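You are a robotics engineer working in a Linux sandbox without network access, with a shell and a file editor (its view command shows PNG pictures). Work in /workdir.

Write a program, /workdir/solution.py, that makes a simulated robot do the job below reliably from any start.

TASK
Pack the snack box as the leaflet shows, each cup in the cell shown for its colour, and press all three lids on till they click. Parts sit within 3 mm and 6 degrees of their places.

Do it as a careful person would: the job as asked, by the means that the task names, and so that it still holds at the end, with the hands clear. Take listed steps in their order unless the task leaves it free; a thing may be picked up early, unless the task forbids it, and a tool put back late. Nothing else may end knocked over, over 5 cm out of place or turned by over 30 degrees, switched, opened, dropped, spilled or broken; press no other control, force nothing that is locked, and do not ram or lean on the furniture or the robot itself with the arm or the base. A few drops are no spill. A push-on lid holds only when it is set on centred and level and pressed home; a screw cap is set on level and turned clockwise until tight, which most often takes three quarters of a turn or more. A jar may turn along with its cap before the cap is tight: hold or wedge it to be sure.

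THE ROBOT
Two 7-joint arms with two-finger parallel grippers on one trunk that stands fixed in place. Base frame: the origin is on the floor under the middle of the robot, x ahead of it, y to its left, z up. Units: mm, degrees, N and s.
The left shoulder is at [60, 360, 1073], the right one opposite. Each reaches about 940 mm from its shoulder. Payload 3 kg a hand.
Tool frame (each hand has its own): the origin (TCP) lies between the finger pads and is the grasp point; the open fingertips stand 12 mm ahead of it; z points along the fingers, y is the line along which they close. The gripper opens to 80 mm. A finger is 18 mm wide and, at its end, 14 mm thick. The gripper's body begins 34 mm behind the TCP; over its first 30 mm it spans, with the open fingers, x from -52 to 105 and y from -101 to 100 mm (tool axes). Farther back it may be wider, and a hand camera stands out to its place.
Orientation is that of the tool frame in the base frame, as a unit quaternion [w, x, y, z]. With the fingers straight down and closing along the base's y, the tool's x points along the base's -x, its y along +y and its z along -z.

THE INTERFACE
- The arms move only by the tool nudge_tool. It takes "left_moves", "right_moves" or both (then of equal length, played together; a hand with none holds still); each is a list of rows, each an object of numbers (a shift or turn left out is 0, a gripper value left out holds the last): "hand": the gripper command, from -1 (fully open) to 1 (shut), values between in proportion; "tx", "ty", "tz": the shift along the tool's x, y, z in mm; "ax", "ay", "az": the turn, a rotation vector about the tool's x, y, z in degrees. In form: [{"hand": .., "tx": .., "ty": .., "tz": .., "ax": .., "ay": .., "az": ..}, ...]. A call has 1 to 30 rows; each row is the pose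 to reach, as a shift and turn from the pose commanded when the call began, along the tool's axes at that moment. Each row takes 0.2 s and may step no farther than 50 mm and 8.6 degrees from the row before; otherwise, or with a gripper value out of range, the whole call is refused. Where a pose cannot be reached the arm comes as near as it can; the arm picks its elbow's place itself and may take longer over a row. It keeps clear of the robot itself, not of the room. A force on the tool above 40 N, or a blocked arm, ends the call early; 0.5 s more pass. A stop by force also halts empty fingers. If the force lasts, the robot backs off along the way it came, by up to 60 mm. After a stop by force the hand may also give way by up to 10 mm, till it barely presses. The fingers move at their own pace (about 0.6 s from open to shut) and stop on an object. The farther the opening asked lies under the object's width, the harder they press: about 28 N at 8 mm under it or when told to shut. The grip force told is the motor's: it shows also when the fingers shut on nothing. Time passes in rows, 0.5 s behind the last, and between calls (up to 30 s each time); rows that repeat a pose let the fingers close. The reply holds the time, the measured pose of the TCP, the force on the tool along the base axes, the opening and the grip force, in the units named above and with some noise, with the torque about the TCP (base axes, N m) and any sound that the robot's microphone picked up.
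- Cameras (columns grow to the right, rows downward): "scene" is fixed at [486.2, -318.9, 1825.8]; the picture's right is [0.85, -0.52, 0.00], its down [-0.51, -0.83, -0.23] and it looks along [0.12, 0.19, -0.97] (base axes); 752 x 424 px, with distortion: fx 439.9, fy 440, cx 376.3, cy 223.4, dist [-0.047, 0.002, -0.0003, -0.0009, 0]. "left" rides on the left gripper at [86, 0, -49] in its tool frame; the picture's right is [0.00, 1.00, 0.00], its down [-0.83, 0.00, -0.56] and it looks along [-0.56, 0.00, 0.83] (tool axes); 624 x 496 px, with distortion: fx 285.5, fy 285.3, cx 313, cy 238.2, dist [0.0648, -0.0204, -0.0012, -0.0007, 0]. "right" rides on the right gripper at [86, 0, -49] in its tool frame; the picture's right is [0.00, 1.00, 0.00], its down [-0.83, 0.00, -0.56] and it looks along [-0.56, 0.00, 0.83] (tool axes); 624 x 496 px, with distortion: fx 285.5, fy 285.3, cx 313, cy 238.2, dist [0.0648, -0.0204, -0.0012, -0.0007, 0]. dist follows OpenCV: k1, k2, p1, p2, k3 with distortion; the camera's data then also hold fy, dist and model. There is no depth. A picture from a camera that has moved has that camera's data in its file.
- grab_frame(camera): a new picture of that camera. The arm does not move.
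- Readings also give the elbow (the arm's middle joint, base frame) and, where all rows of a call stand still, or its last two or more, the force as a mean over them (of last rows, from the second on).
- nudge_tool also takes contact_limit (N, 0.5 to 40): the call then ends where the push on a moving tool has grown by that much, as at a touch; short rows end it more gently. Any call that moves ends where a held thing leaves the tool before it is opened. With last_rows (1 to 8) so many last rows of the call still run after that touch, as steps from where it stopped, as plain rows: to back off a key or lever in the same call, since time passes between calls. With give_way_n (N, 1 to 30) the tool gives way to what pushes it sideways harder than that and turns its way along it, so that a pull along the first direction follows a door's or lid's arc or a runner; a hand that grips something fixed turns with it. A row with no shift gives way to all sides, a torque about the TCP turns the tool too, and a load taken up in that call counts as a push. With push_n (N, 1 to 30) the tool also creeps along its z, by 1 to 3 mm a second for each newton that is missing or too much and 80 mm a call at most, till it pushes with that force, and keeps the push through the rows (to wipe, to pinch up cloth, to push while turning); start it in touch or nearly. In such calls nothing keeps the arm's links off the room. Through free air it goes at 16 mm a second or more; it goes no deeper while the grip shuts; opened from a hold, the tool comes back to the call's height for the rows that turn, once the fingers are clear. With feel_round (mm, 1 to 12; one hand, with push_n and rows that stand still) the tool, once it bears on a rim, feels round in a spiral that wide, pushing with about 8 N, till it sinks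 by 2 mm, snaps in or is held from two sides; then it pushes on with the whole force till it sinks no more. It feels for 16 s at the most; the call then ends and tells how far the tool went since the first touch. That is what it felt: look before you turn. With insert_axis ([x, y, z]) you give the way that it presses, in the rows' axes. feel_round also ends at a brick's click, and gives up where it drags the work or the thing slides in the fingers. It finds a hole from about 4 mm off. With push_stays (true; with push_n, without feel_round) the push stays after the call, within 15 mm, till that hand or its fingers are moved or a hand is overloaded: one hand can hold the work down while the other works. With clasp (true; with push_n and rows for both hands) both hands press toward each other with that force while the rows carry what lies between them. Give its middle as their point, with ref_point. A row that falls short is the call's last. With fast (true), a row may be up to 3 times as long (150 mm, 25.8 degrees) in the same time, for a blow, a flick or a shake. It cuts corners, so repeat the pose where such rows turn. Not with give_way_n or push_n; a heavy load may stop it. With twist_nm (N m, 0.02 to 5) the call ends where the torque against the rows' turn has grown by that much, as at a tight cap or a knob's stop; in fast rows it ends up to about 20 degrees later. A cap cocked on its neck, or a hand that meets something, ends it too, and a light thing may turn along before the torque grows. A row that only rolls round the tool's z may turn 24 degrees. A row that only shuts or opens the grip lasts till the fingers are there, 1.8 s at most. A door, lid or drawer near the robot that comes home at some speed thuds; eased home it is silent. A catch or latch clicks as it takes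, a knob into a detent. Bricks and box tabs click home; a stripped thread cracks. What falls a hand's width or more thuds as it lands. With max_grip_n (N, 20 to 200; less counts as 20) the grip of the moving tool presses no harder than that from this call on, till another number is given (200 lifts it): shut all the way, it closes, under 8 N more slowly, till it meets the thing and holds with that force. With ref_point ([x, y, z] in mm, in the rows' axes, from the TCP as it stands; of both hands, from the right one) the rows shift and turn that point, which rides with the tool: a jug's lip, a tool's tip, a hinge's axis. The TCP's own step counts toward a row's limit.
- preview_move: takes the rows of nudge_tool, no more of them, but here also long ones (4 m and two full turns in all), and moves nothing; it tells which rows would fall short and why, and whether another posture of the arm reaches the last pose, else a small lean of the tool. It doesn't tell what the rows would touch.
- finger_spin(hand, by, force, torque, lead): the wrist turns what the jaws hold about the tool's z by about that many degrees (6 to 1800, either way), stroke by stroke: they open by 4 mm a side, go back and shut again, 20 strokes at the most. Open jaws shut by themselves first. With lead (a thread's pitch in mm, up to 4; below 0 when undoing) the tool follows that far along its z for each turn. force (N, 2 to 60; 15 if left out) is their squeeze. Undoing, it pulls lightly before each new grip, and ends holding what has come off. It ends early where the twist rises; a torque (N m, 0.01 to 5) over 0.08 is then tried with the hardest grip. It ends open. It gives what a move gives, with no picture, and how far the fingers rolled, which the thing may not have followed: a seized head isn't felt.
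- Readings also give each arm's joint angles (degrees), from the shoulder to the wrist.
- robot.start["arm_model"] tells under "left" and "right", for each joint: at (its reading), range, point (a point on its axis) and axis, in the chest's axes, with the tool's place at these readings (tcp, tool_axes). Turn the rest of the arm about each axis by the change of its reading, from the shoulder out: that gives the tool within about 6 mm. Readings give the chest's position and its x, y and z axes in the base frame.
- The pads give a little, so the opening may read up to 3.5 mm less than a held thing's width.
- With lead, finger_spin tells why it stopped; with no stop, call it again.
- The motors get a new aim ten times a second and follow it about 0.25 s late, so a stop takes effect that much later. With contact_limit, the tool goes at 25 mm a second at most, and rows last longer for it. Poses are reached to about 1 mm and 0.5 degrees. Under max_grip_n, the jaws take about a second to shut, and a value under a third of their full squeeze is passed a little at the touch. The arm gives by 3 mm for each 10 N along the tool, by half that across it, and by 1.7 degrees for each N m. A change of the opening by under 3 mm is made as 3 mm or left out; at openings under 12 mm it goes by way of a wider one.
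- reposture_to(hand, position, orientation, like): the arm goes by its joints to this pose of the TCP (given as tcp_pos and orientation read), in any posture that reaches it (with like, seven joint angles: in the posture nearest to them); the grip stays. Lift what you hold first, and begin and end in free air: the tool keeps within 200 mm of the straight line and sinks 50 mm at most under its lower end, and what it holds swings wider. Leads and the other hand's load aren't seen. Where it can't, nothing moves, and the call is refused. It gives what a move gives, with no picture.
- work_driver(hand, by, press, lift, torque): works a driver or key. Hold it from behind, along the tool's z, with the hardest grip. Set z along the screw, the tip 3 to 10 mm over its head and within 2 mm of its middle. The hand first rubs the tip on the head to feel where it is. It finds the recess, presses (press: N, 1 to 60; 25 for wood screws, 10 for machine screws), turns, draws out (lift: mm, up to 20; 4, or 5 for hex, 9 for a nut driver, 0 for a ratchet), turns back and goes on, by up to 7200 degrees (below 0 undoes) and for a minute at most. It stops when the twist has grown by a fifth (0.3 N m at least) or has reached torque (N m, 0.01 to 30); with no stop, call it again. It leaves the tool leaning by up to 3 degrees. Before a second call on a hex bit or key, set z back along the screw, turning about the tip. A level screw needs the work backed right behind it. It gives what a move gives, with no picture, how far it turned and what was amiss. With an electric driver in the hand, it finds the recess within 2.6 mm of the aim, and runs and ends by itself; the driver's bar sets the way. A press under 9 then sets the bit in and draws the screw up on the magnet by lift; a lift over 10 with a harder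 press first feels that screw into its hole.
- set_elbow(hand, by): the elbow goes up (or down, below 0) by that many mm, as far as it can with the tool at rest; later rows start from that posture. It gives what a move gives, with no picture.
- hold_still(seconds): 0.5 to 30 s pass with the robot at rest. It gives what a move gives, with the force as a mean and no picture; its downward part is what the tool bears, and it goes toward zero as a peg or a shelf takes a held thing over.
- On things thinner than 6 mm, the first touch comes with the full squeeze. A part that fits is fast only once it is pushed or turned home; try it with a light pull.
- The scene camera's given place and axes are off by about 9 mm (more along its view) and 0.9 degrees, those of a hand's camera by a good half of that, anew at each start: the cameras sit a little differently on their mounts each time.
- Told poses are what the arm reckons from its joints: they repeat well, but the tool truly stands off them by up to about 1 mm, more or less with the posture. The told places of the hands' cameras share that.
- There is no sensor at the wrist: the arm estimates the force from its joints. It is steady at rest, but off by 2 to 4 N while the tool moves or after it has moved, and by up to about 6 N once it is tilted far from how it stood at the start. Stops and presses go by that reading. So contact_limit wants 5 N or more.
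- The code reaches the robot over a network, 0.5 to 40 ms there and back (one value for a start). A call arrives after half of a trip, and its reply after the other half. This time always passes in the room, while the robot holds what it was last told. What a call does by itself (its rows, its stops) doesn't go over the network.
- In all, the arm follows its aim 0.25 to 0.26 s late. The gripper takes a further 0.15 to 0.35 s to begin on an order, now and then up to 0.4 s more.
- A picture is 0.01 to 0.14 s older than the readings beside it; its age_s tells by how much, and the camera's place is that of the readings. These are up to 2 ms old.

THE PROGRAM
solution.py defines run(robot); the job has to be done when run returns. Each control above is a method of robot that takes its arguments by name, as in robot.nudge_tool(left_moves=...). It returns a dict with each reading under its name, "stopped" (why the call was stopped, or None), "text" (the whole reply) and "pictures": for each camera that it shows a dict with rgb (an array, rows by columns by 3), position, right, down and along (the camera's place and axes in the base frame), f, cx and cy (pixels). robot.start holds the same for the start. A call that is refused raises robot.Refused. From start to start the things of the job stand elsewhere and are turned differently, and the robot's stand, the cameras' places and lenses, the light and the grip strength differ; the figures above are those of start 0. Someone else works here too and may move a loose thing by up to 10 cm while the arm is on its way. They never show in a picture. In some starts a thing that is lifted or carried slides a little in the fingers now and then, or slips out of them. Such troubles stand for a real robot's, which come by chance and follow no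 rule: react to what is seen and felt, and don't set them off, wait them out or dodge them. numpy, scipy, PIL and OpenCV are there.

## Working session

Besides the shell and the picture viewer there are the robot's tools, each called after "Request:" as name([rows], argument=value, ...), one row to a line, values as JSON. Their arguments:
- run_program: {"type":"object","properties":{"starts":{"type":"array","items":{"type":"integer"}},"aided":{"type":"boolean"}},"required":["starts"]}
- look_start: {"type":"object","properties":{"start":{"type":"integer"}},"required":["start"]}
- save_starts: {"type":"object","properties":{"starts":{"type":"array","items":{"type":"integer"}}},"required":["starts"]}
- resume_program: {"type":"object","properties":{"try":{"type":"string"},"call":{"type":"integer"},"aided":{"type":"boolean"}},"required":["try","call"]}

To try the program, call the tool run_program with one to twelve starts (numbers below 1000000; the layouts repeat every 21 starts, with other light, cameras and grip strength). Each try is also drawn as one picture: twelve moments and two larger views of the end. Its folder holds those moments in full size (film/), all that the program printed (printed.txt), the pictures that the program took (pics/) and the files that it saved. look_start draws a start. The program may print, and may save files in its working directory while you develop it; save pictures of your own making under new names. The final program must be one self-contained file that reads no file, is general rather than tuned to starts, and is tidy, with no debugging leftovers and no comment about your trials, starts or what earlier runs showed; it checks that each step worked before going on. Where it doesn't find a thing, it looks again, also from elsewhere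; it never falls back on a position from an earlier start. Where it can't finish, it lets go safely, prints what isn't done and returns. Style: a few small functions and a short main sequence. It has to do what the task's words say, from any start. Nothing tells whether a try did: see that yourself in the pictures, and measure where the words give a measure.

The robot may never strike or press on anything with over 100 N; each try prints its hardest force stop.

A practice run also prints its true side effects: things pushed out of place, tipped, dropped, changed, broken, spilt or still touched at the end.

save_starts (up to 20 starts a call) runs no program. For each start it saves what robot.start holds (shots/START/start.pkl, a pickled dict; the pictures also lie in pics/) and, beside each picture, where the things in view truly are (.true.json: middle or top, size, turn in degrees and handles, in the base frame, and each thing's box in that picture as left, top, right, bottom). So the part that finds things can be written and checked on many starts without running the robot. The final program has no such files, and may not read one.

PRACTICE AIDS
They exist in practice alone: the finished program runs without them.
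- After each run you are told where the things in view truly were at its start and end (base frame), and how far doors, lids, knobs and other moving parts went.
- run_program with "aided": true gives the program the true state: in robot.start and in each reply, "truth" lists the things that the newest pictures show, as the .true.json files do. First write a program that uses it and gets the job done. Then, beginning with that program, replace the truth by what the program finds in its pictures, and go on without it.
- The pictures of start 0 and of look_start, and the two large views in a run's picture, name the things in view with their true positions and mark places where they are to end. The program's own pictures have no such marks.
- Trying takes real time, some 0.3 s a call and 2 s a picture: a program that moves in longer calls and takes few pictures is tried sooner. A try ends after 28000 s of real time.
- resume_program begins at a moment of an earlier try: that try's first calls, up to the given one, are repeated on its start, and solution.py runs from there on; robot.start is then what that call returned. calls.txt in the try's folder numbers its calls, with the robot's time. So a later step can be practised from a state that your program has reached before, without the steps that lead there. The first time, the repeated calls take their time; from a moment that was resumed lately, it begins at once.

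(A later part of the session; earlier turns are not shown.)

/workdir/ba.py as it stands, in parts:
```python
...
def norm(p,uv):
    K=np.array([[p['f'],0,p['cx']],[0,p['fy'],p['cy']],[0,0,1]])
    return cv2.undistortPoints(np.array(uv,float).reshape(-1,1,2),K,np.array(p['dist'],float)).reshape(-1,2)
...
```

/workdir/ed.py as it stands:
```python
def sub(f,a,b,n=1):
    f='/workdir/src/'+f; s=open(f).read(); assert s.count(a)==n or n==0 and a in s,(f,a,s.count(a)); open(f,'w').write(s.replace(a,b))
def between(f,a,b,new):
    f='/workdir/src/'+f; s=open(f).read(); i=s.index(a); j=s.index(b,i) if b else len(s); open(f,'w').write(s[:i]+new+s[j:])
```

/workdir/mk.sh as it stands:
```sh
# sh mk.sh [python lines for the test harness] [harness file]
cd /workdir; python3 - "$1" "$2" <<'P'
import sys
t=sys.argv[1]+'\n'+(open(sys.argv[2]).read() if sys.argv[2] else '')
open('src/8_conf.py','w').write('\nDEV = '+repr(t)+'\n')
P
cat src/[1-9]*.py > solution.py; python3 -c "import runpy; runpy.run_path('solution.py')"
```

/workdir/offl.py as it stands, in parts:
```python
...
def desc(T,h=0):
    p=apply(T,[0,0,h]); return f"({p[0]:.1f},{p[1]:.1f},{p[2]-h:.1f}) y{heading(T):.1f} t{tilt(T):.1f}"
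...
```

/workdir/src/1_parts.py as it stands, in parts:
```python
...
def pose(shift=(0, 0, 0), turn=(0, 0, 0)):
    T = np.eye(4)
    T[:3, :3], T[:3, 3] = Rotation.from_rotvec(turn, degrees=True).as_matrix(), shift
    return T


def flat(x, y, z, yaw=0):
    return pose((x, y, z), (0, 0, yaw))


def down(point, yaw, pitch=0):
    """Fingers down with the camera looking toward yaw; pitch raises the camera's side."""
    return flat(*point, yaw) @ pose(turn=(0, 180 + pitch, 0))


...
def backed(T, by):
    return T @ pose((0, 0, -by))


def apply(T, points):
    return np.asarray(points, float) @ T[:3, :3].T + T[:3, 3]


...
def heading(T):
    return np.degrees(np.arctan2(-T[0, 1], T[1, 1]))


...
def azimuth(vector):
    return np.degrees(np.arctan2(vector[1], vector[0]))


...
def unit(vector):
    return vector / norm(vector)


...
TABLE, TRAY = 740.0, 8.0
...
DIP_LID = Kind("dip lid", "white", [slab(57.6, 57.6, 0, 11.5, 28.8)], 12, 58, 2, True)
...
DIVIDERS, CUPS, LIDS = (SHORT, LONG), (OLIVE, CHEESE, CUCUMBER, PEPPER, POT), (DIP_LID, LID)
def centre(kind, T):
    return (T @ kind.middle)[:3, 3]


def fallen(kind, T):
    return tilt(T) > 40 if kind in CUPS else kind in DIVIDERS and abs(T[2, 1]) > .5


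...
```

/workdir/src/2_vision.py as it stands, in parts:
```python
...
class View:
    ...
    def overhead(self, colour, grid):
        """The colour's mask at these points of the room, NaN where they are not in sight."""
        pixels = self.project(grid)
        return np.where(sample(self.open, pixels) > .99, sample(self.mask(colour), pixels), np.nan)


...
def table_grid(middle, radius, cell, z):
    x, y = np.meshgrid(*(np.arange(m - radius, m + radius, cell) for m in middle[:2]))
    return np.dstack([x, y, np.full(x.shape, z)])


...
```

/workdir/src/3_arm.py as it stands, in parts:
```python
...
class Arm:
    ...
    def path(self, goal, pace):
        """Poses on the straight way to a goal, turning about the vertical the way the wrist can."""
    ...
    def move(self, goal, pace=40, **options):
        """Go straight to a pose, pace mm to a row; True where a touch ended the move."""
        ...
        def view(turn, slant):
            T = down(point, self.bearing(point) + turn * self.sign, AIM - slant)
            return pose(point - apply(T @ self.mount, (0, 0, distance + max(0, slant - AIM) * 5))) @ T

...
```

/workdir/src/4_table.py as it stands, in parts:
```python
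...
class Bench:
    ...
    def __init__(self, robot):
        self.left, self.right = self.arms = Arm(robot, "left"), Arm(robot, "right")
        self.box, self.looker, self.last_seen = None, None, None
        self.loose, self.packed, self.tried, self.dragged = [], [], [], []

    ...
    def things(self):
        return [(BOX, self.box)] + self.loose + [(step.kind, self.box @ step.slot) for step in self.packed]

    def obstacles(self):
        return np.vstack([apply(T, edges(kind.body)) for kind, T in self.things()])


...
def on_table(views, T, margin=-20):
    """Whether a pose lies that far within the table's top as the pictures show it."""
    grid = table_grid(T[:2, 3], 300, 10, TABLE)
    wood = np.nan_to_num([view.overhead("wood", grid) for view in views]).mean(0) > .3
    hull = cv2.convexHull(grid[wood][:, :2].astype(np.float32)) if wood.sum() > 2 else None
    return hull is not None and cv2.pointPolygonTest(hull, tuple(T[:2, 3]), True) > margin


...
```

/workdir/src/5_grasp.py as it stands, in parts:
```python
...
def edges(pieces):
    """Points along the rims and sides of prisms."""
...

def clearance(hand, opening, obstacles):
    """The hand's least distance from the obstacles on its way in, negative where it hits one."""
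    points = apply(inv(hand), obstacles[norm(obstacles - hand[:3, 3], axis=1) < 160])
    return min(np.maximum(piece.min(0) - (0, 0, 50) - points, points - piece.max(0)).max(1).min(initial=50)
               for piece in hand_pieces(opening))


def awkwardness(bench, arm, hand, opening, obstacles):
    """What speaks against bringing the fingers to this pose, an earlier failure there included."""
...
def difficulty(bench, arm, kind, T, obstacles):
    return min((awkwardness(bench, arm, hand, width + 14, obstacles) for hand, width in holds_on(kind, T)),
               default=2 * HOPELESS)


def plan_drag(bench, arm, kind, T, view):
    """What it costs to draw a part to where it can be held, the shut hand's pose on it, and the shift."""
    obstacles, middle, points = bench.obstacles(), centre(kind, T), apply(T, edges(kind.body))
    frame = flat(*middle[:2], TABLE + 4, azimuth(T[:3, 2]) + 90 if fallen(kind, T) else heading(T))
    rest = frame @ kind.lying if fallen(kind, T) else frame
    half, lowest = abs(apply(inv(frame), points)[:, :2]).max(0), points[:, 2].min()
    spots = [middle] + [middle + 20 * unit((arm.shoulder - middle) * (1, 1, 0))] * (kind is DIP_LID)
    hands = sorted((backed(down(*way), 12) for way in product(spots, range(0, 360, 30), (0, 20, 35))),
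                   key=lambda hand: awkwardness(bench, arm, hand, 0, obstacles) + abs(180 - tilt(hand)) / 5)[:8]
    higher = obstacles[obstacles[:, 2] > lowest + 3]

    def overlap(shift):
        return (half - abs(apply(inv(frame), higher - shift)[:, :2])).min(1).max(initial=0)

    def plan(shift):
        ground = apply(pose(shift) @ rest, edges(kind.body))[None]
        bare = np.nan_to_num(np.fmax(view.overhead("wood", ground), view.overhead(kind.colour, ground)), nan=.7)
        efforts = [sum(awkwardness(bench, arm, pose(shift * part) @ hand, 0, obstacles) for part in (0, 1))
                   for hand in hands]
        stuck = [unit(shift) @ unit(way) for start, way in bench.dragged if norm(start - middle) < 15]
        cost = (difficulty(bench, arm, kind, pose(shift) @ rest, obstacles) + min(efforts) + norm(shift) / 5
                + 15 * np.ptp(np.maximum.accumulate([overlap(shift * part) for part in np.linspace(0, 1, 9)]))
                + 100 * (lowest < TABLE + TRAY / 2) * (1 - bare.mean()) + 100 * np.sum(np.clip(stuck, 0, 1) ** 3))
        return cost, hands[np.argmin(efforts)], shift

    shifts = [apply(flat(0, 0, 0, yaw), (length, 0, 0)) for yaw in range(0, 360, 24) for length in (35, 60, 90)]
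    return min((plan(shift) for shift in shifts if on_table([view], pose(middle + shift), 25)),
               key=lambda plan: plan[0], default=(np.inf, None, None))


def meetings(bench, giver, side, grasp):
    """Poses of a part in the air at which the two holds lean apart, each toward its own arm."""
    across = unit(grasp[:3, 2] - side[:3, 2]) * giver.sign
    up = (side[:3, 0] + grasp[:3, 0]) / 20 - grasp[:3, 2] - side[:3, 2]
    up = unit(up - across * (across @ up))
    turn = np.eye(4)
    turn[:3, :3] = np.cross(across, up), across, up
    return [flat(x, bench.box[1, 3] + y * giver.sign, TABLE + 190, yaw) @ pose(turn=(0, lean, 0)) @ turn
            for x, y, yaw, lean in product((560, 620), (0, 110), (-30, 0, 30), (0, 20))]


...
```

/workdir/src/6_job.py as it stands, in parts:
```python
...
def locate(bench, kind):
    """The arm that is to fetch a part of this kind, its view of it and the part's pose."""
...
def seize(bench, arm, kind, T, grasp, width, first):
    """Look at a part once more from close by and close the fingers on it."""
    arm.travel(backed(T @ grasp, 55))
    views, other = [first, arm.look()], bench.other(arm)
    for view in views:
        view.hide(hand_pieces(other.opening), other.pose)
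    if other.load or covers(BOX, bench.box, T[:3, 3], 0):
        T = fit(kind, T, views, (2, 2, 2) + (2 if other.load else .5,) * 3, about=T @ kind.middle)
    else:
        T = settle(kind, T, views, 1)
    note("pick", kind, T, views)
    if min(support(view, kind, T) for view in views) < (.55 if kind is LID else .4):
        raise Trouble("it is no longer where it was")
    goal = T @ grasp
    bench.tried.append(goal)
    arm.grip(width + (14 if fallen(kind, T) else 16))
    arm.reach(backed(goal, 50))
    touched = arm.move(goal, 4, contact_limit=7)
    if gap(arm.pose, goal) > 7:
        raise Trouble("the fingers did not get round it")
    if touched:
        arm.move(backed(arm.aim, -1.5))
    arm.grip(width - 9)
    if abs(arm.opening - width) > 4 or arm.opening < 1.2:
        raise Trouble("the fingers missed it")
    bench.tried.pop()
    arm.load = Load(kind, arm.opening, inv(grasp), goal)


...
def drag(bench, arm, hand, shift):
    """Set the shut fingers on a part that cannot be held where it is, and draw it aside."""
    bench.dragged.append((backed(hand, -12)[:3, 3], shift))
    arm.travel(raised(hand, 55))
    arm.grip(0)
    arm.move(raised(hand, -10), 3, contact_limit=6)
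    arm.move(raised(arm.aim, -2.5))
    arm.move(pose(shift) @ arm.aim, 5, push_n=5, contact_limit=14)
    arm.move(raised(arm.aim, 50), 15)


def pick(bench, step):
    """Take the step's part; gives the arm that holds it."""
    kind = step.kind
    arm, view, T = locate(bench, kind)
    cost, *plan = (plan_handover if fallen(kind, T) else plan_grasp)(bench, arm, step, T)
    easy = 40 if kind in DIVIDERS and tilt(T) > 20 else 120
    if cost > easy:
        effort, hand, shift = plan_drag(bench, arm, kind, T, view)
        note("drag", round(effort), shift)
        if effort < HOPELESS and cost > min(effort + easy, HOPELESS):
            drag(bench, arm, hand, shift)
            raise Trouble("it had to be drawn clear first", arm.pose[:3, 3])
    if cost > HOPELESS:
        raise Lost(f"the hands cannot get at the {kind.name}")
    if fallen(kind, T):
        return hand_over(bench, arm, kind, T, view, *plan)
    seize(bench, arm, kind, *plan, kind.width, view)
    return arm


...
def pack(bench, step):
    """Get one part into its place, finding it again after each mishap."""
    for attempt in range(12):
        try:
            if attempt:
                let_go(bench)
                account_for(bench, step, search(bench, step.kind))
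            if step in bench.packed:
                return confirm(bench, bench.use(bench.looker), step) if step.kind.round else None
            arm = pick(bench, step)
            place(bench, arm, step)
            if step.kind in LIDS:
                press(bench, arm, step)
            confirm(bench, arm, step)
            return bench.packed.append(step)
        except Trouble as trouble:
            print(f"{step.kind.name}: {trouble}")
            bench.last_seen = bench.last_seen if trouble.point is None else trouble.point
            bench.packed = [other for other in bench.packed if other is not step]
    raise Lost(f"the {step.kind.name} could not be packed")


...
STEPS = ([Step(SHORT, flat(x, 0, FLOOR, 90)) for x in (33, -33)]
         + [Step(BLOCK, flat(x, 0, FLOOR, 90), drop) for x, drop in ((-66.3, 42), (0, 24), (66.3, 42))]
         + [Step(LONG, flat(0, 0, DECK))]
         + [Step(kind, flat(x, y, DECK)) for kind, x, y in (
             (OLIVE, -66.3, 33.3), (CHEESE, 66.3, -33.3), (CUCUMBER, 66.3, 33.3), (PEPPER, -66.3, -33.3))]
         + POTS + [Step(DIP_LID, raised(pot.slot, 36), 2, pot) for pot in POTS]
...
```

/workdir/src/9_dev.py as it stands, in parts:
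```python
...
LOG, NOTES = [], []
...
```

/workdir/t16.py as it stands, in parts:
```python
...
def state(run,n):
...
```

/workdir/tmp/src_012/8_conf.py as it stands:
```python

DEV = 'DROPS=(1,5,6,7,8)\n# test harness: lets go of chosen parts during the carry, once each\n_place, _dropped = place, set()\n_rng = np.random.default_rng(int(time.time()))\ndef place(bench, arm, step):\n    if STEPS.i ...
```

```bash
cd /workdir && cp -r src src_bak_018 && cat > tmp/e.py <<'E'
from ed import *
sub('4_table.py','self.loose, self.packed, self.tried, self.dragged = [], [], [], []','self.loose, self.packed, self.tried, self.dragged, self.ledges = [], [], [], [], []')
sub('4_table.py','''        return np.vstack([apply(T, edges(kind.body)) for kind, T in self.things()])''',
'''        return np.vstack([apply(T, edges(kind.body)) for kind, T in self.things()] + self.ledges)''')
sub('5_grasp.py','''def clearance(hand''','''def ledges(view, kind, T):
    """Points on the trays round a part that has come to lie on the bare table."""
    if apply(T, np.vstack(kind.body))[:, 2].min() > TABLE + TRAY / 2:
        return []
    grid = table_grid(T[:2, 3], 240, 3, TABLE + TRAY)
    bare = np.nan_to_num([view.overhead(colour, grid) for colour in ("wood", "white", kind.colour)], nan=1).max(0)
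    tray = cv2.medianBlur((bare < .3).astype(np.uint8), 3)
    inner = cv2.erode(tray, np.ones((3, 3)))
    inner[::4, ::4] = 0
    return [grid[tray > inner]]


def clearance(hand''')
between('5_grasp.py','    def plan(shift):','def meetings','''    def plan(shift, then):
        stages = np.vstack([np.linspace(0, shift, 9), np.linspace(shift, shift + then, 4)])
        efforts = [sum(awkwardness(bench, arm, pose(shift * part) @ hand, 0, obstacles) for part in (0, 1))
                   for hand in hands]
        stuck = [unit(shift) @ unit(way) for start, way in bench.dragged if norm(start - middle) < 12]
        cost = (difficulty(bench, arm, kind, pose(shift + then) @ rest, obstacles) + min(efforts)
                + 15 * np.ptp(np.maximum.accumulate([overlap(stage) for stage in stages]))
                + norm(shift) / 5 + norm(then) / 2 + 100 * np.sum(np.clip(stuck, 0, 1) ** 3))
        return cost, hands[np.argmin(efforts)], shift

    ways = [(apply(flat(0, 0, 0, yaw), (length, 0, 0)), np.zeros(3))
            for yaw in range(0, 360, 24) for length in (35, 60, 90)]
    if kind in DIVIDERS:  # out of a gap lengthwise, to be drawn sideways after that
        ways += [(frame[:3, 0] * x, frame[:3, 1] * y) for x in (-130, -90, -50, 50, 90, 130) for y in (-35, 35)]
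    return min((plan(*way) for way in ways if on_table([view], pose(middle + sum(way)), 25)),
               key=lambda plan: plan[0], default=(np.inf, None, None))


''')
sub('6_job.py','''    arm, view, T = locate(bench, kind)
    cost,''','''    arm, view, T = locate(bench, kind)
    bench.ledges = ledges(view, kind, T)
    cost,''')
sub('6_job.py','touched = arm.move(goal, 4, contact_limit=7)','touched = arm.move(goal, 2 if fallen(kind, T) else 4, contact_limit=7)')
sub('6_job.py','for attempt in range(12):','for attempt in range(15):')
E
PYTHONPATH=. python3 tmp/e.py; sh mk.sh; cat fk.py; cat offl.py 2>/dev/null | head -5; cat t16b.py
```

```text
from lg import *
def fk(start,side,q):
    m=start['arm_model'][side]; T=pose(start['chest position']); P=[];A=[]
    for a0,p,ax,a in zip(m['at'],m['point'],m['axis'],q):
        P.append(apply(T,p));A.append(T[:3,:3]@ax)
        T=T@pose(p)@pose(turn=np.array(ax)*(a-a0))@pose(-np.array(p))
    return np.array(P),np.array(A),apply(T,m['tcp'])
def hand(r,side):
    w,x,y,z=r[side+'_orientation']; return pose(r[side+'_tcp_pos'],Rotation.from_quat([x,y,z,w]).as_rotvec(degrees=True))
import pickle,glob,numpy as np,cv2,time
from dev import sheet
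np.set_printoptions(linewidth=200,suppress=True,precision=2)
exec(''.join(open(f).read() for f in sorted(glob.glob('/workdir/src/[1-7]*.py'))))
class FA:
# offline: search on logged views, then plan on the result
from t16 import *
import t16
for a in sys.argv[1:]:
    run,n=a.split(':'); n=int(n); b,kind,T,views=state(run,n); b.last_seen=T[:3,3]+(0,0,70); b.left.far=b.right.far=max(P[0,3] for _,P in b.loose)+60
    b.loose=[l for l in b.loose if l[0] is not kind]
    offl.note=lambda *a:0
    f=sorted(strays(b,kind,views,T[:3,3],250),key=lambda a:-a[0]); P=f[0][1]
    print(a,round(f[0][0],2),desc(P),[round(support(v,kind,P),2) for v in views])
    offl.note=note
    arm=b.left if P[1,3]>b.box[1,3] else b.right; step=[s for s in STEPS if s.kind is kind][-1]
    plan=plan_handover(b,arm,step,P)
    if len(plan)>1:
        c,side,w,grasp,turn,at=plan
        print('  giver z',(at@side)[:3,2],'taker z',(at@turn@grasp)[:3,2],'first',(P@side)[:3,2],(P@side)[:3,3])
```

```bash
cd /workdir && cat > t26.py <<'E'
# offline: plans with the tray's ledges, from logged 'locate' notes
from t16 import *
import t16
for a in sys.argv[1:]:
    run,n=a.split(':'); b,kind,T,views=state(run,int(n)); arm=b.left if T[1,3]>b.box[1,3] else b.right
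    step=[s for s in STEPS if s.kind is kind][-1]; t=time.time()
    b.ledges=ledges(views[0],kind,T)
    print(a,t16.NOTES[int(n)][0],kind.name,desc(T),'ledge pts',[len(l) for l in b.ledges],'difficulty',round(difficulty(b,arm,kind,T,b.obstacles())))
    (plan_handover if fallen(kind,T) else plan_grasp)(b,arm,step,T)
    print('  ',round(time.time()-t,1),'s'); t=time.time()
    c,hand,shift=plan_drag(b,arm,kind,T,views[0]); print("  drag",round(c),shift,desc(hand),round(time.time()-t,1),"s")
E
python3 t26.py 018_start40:54 018_start40:73 018_start40:82 018_start43:48 018_start43:55 018_start43:62 018_start43:69
```

```text
018_start40:54 locate long divider (696.0,-86.7,749.4) y-176.7 t105.7 ledge pts [1352] difficulty 156
   handover 161.2 [156, 156, 181] [85. -4. 13.] [ 0.  0. 21.] [0. 0. 0.] [560.  51. 930.]
   2.8 s
  drag 112 [54.8 24.4  0. ] (698.7,-79.5,755.5) y-60.0 t145.0 6.0 s
018_start40:73 locate long divider (726.0,-85.8,741.1) y-74.3 t90.0 ledge pts [1266] difficulty 154
   handover 182.4 [154, 166, 183] [40. -7. 14.] [18.  0. 23.] [0. 0. 0.] [560.  51. 930.]
   2.9 s
  drag 48 [90.   2.6 -0. ] (725.6,-76.2,752.4) y-90.0 t160.0 6.6 s
018_start40:82 search long divider (730.3,-78.4,740.0) y-0.0 t0.0 ledge pts [1815] difficulty 36
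   grasp 0 5 35
   0.1 s
  drag 13 [35.  0.  0.] (730.3,-78.4,765.8) y120.0 t180.0 2.7 s
018_start43:48 locate long divider (595.5,-191.2,751.2) y-175.1 t107.8 ledge pts [1268] difficulty 99
   handover 102.5 [99, 99, 99] [85. -6. 12.] [ 0.  0. 21.] [0. 0. 0.] [560.   1. 930.]
   3.0 s
  drag 17 [-3.7 34.8  0. ] (594.4,-178.1,759.0) y90.0 t180.0 6.0 s
018_start43:55 locate long divider (585.8,-180.4,741.9) y-179.1 t93.3 ledge pts [1173] difficulty 201
   handover 205.9 [201, 202, 203] [ 85. -10.  13.] [ 0.  0. 21.] [0. 0. 0.] [560.   1. 930.]
   2.6 s
  drag 8 [-34.2  -7.3   0. ] (585.6,-162.6,752.3) y90.0 t160.0 5.3 s
018_start43:62 locate long divider (576.9,-162.4,740.7) y1.0 t87.9 ledge pts [1114] difficulty 2
   handover 8.2 [2, 8, 48] [-85.  -9.  14.] [-18.   0.  21.] [0. 0. 0.] [ 560. -109.  930.]
   3.0 s
  drag 9 [-34.2   7.3   0. ] (580.1,-154.6,751.1) y-60.0 t145.0 5.5 s
018_start43:69 locate long divider (567.6,-145.9,740.3) y-80.4 t90.0 ledge pts [1157] difficulty 1
   handover 6.5 [1, 1, 5] [-85.  -9.  14.] [-18.   0.  21.] [0. 0. 0.] [ 560. -109.  930.]
   2.7 s
  drag 9 [-17.5 -30.3   0. ] (567.4,-139.0,750.1) y-90.0 t145.0 5.3 s
```

```bash
cd /workdir && cat > tmp/e.py <<'E'
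from ed import *
sub('5_grasp.py','''        cost = (difficulty(bench, arm, kind, pose(shift + then) @ rest, obstacles) + min(efforts)
''','''        ends = [pose(shift * part + then) @ rest for part in (.6, 1)]  # the part may lag behind the fingers
        cost = (sum(difficulty(bench, arm, kind, end, obstacles) for end in ends) / 2 + min(efforts)
''')
E
PYTHONPATH=. python3 tmp/e.py; python3 t26.py 018_start40:54 018_start40:73 018_start43:48 018_start43:55 | grep -v " s$" ; python3 t26.py 018_start40:54 018_start40:73 018_start43:48 018_start43:55 | grep drag; sh mk.sh "DROPS=(0,1,5); P=1; KEEP=(0,1,2,3,4,5)" drop.txt
```

```text
018_start40:54 locate long divider (696.0,-86.7,749.4) y-176.7 t105.7 ledge pts [1352] difficulty 156
   handover 161.2 [156, 156, 181] [85. -4. 13.] [ 0.  0. 21.] [0. 0. 0.] [560.  51. 930.]
018_start40:73 locate long divider (726.0,-85.8,741.1) y-74.3 t90.0 ledge pts [1266] difficulty 154
   handover 182.4 [154, 166, 183] [40. -7. 14.] [18.  0. 23.] [0. 0. 0.] [560.  51. 930.]
018_start43:48 locate long divider (595.5,-191.2,751.2) y-175.1 t107.8 ledge pts [1268] difficulty 99
   handover 102.5 [99, 99, 99] [85. -6. 12.] [ 0.  0. 21.] [0. 0. 0.] [560.   1. 930.]
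018_start43:55 locate long divider (585.8,-180.4,741.9) y-179.1 t93.3 ledge pts [1173] difficulty 201
   handover 205.9 [201, 202, 203] [ 85. -10.  13.] [ 0.  0. 21.] [0. 0. 0.] [560.   1. 930.]
  drag 116 [40.1 44.6  0. ] (698.7,-79.5,755.5) y-60.0 t145.0 10.2 s
  drag 48 [90.   2.6 -0. ] (725.6,-76.2,752.4) y-90.0 t160.0 10.2 s
  drag 25 [-6.3 59.7  0. ] (594.4,-182.2,758.3) y-90.0 t160.0 8.6 s
  drag 10 [-17.5  30.3   0. ] (585.6,-173.6,750.9) y-90.0 t145.0 8.9 s
```

```bash
cd /workdir && cat > tmp/e.py <<'E'
from ed import *
sub('5_grasp.py','''    higher = obstacles[obstacles[:, 2] > lowest + 3]
''','''    higher = obstacles[abs(obstacles[:, 2] - lowest - 20) < 17]
''')
sub('5_grasp.py','''                + 15 * np.ptp(np.maximum.accumulate([overlap(stage) for stage in stages]))
''','''                + 4 * sum(max(0, overlap(stage) - overlap(0)) for stage in stages)
''')
E
PYTHONPATH=. python3 tmp/e.py; cat > tmp/x.py <<'E'
import sys; sys.path.insert(0,'/workdir')
from t16 import *
import t16, offl
b,kind,T,views=state('018_start40',54); arm=b.right
b.ledges=ledges(views[0],kind,T); obstacles=b.obstacles()
print(desc(b.box), centre(kind,T))
middle=centre(kind,T)
frame = flat(*middle[:2], TABLE + 4, azimuth(T[:3, 2]) + 90); rest=frame@kind.lying
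for s in ((0,0,0),(50,0,0),(90,0,0),(130,0,0),(54,35,0),(90,35,0),(130,35,0)):
    print(s, round(difficulty(b,arm,kind,pose(s)@rest,obstacles)), on_table(views[:1],pose(middle+s),25))
for yaw in range(0,360,30):
    print(yaw,[round(awkwardness(b,arm,backed(down(middle,yaw,p),12),0,obstacles)) for p in (0,20,35)])
E
python3 tmp/x.py;  python3 t26.py 018_start40:54 018_start40:73 018_start43:48 018_start43:55 | grep drag
```

```text
(644.1,51.3,740.0) y-96.5 t0.0 [695.3 -73.5 745.7]
(0, 0, 0) 163 True
(50, 0, 0) 143 True
(90, 0, 0) 91 True
(130, 0, 0) 86 True
(54, 35, 0) 1 True
(90, 35, 0) 1 True
(130, 35, 0) 1 True
0 [238, 250, 636]
30 [239, 314, 1220]
60 [198, 312, 778]
90 [111, 295, 508]
120 [198, 311, 509]
150 [253, 314, 488]
180 [238, 362, 589]
210 [240, 413, 785]
240 [282, 231, 198]
270 [149, 142, 158]
300 [199, 105, 96]
330 [253, 108, 82]
  drag 115 [40.1 44.6  0. ] (698.7,-79.5,755.5) y-60.0 t145.0 10.8 s
  drag 48 [90.   2.6 -0. ] (725.6,-76.2,752.4) y-90.0 t160.0 10.9 s
  drag 25 [-6.3 59.7  0. ] (594.4,-182.2,758.3) y-90.0 t160.0 8.9 s
  drag 10 [-17.5  30.3   0. ] (585.6,-173.6,750.9) y-90.0 t145.0 8.9 s
```

```bash
cd /workdir && cat > tmp/e.py <<'E'
from ed import *
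between('5_grasp.py','def ledges(','def clearance(','''def ledges(view, kind, T):
    """Points on the trays round a part that has come to lie on the bare table."""
    corners, grid = apply(T, np.vstack(kind.body)), table_grid(T[:2, 3], 240, 3, TABLE + TRAY)
    if corners[:, 2].min() > TABLE + TRAY / 2:
        return []
    bare = np.nan_to_num([view.overhead(colour, grid) for colour in ("wood", "white", kind.colour)], nan=1).max(0)
    tray = cv2.medianBlur((bare < .3).astype(np.uint8), 3)
    cv2.fillConvexPoly(tray, cv2.convexHull(np.int32((corners - grid[0, 0])[:, :2] / 3 + .5)), 0)
    inner = cv2.erode(tray, np.ones((3, 3)))
    inner[::4, ::4] = 0
    return [grid[tray > inner]]


''')
between('5_grasp.py','    spots = [middle]','    higher =','''    asides = ([frame[:3, 0] * half[0] * part for part in (0, .5, -.5)] if kind in DIVIDERS
              else [unit((arm.shoulder - middle) * (1, 1, 0)) * by for by in (0, 20 * (kind is DIP_LID))])
    hands = sorted((backed(down(middle + aside, yaw, pitch), 12)
                    for aside, yaw, pitch in product(asides, heading(frame) + np.arange(0, 360, 30), (0, 20, 35))),
                   key=lambda hand: awkwardness(bench, arm, hand, 0, obstacles) + norm(hand[:2, 3] - middle[:2]) / 2)[:8]
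''')
E
PYTHONPATH=. python3 tmp/e.py;  python3 t26.py 018_start40:54 018_start40:73 018_start43:48 018_start43:55 | grep drag; sed -n '/^def plan_drag/,/^def meetings/p' src/5_grasp.py
```

```text
  drag 51 [129.8   7.4  -0. ] (646.6,-80.4,757.0) y-86.7 t160.0 10.6 s
  drag 52 [90.   2.6 -0. ] (725.7,-76.2,752.4) y-88.4 t160.0 10.3 s
  drag 17 [-6.3 59.7  0. ] (594.4,-178.1,759.0) y95.0 t180.0 8.9 s
  drag 10 [-17.5  30.3   0. ] (585.7,-173.6,750.9) y-89.1 t145.0 9.1 s
def plan_drag(bench, arm, kind, T, view):
    """What it costs to draw a part to where it can be held, the shut hand's pose on it, and the shift."""
    obstacles, middle, points = bench.obstacles(), centre(kind, T), apply(T, edges(kind.body))
    frame = flat(*middle[:2], TABLE + 4, azimuth(T[:3, 2]) + 90 if fallen(kind, T) else heading(T))
    rest = frame @ kind.lying if fallen(kind, T) else frame
    half, lowest = abs(apply(inv(frame), points)[:, :2]).max(0), points[:, 2].min()
    asides = ([frame[:3, 0] * half[0] * part for part in (0, .5, -.5)] if kind in DIVIDERS
              else [unit((arm.shoulder - middle) * (1, 1, 0)) * by for by in (0, 20 * (kind is DIP_LID))])
    hands = sorted((backed(down(middle + aside, yaw, pitch), 12)
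                    for aside, yaw, pitch in product(asides, heading(frame) + np.arange(0, 360, 30), (0, 20, 35))),
                   key=lambda hand: awkwardness(bench, arm, hand, 0, obstacles) + norm(hand[:2, 3] - middle[:2]) / 2)[:8]
    higher = obstacles[abs(obstacles[:, 2] - lowest - 20) < 17]

    def overlap(shift):
        return (half - abs(apply(inv(frame), higher - shift)[:, :2])).min(1).max(initial=0)

    def plan(shift, then):
        stages = np.vstack([np.linspace(0, shift, 9), np.linspace(shift, shift + then, 4)])
        efforts = [sum(awkwardness(bench, arm, pose(shift * part) @ hand, 0, obstacles) for part in (0, 1))
                   for hand in hands]
        stuck = [unit(shift) @ unit(way) for start, way in bench.dragged if norm(start - middle) < 12]
        ends = [pose(shift * part + then) @ rest for part in (.6, 1)]  # the part may lag behind the fingers
        cost = (sum(difficulty(bench, arm, kind, end, obstacles) for end in ends) / 2 + min(efforts)
                + 4 * sum(max(0, overlap(stage) - overlap(0)) for stage in stages)
                + norm(shift) / 5 + norm(then) / 2 + 100 * np.sum(np.clip(stuck, 0, 1) ** 3))
        return cost, hands[np.argmin(efforts)], shift

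    ways = [(apply(flat(0, 0, 0, yaw), (length, 0, 0)), np.zeros(3))
            for yaw in range(0, 360, 24) for length in (35, 60, 90)]
    if kind in DIVIDERS:  # out of a gap lengthwise, to be drawn sideways after that
        ways += [(frame[:3, 0] * x, frame[:3, 1] * y) for x in (-130, -90, -50, 50, 90, 130) for y in (-35, 35)]
    return min((plan(*way) for way in ways if on_table([view], pose(middle + sum(way)), 25)),
               key=lambda plan: plan[0], default=(np.inf, None, None))


def meetings(bench, giver, side, grasp):
```

```bash
cd /workdir && cat > tmp/e.py <<'E'
from ed import *
between('5_grasp.py','    asides = ([frame','    higher =','''    asides = ([frame[:3, 0] * half[0] * part for part in (0, .5, -.5)] if kind in DIVIDERS
              else [unit((arm.shoulder - middle) * (1, 1, 0)) * by for by in {0, 20 * (kind is DIP_LID)}])
    touches = [(backed(down(middle + aside, heading(frame) + yaw, pitch), 12), norm(aside) / 2 + pitch / 5)
               for aside, yaw, pitch in product(asides, range(0, 360, 30), (0, 20, 35))]
    touches = sorted(touches, key=lambda touch: awkwardness(bench, arm, touch[0], 0, obstacles) + touch[1])[:6]
''')
sub('5_grasp.py','''        efforts = [sum(awkwardness(bench, arm, pose(shift * part) @ hand, 0, obstacles) for part in (0, 1))
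                   for hand in hands]
''','''        efforts = [sum(awkwardness(bench, arm, pose(shift * part) @ hand, 0, obstacles) for part in (0, 1)) + extra
                   for hand, extra in touches]
''')
sub('5_grasp.py','return cost, hands[np.argmin(efforts)], shift','return cost, touches[np.argmin(efforts)][0], shift')
sub('6_job.py','bench.dragged.append((backed(hand, -12)[:3, 3], shift))','bench.dragged.append((bench.last_seen, shift))')
E
PYTHONPATH=. python3 tmp/e.py;  python3 t26.py 018_start40:54 018_start40:73 018_start43:48 018_start43:55 | grep drag; sh mk.sh "DROPS=(0,1,5); P=1; KEEP=(0,1,2,3,4,5)" drop.txt
```

```text
  drag 80 [129.8   7.4  -0. ] (646.6,-80.4,757.0) y-86.7 t160.0 10.1 s
  drag 56 [90.   2.6 -0. ] (725.7,-76.2,752.4) y-88.4 t160.0 9.9 s
  drag 17 [-6.3 59.7  0. ] (594.4,-178.1,759.0) y95.0 t180.0 8.6 s
  drag 14 [10.8 33.3  0. ] (585.6,-170.8,752.3) y-89.1 t160.0 9.6 s
```

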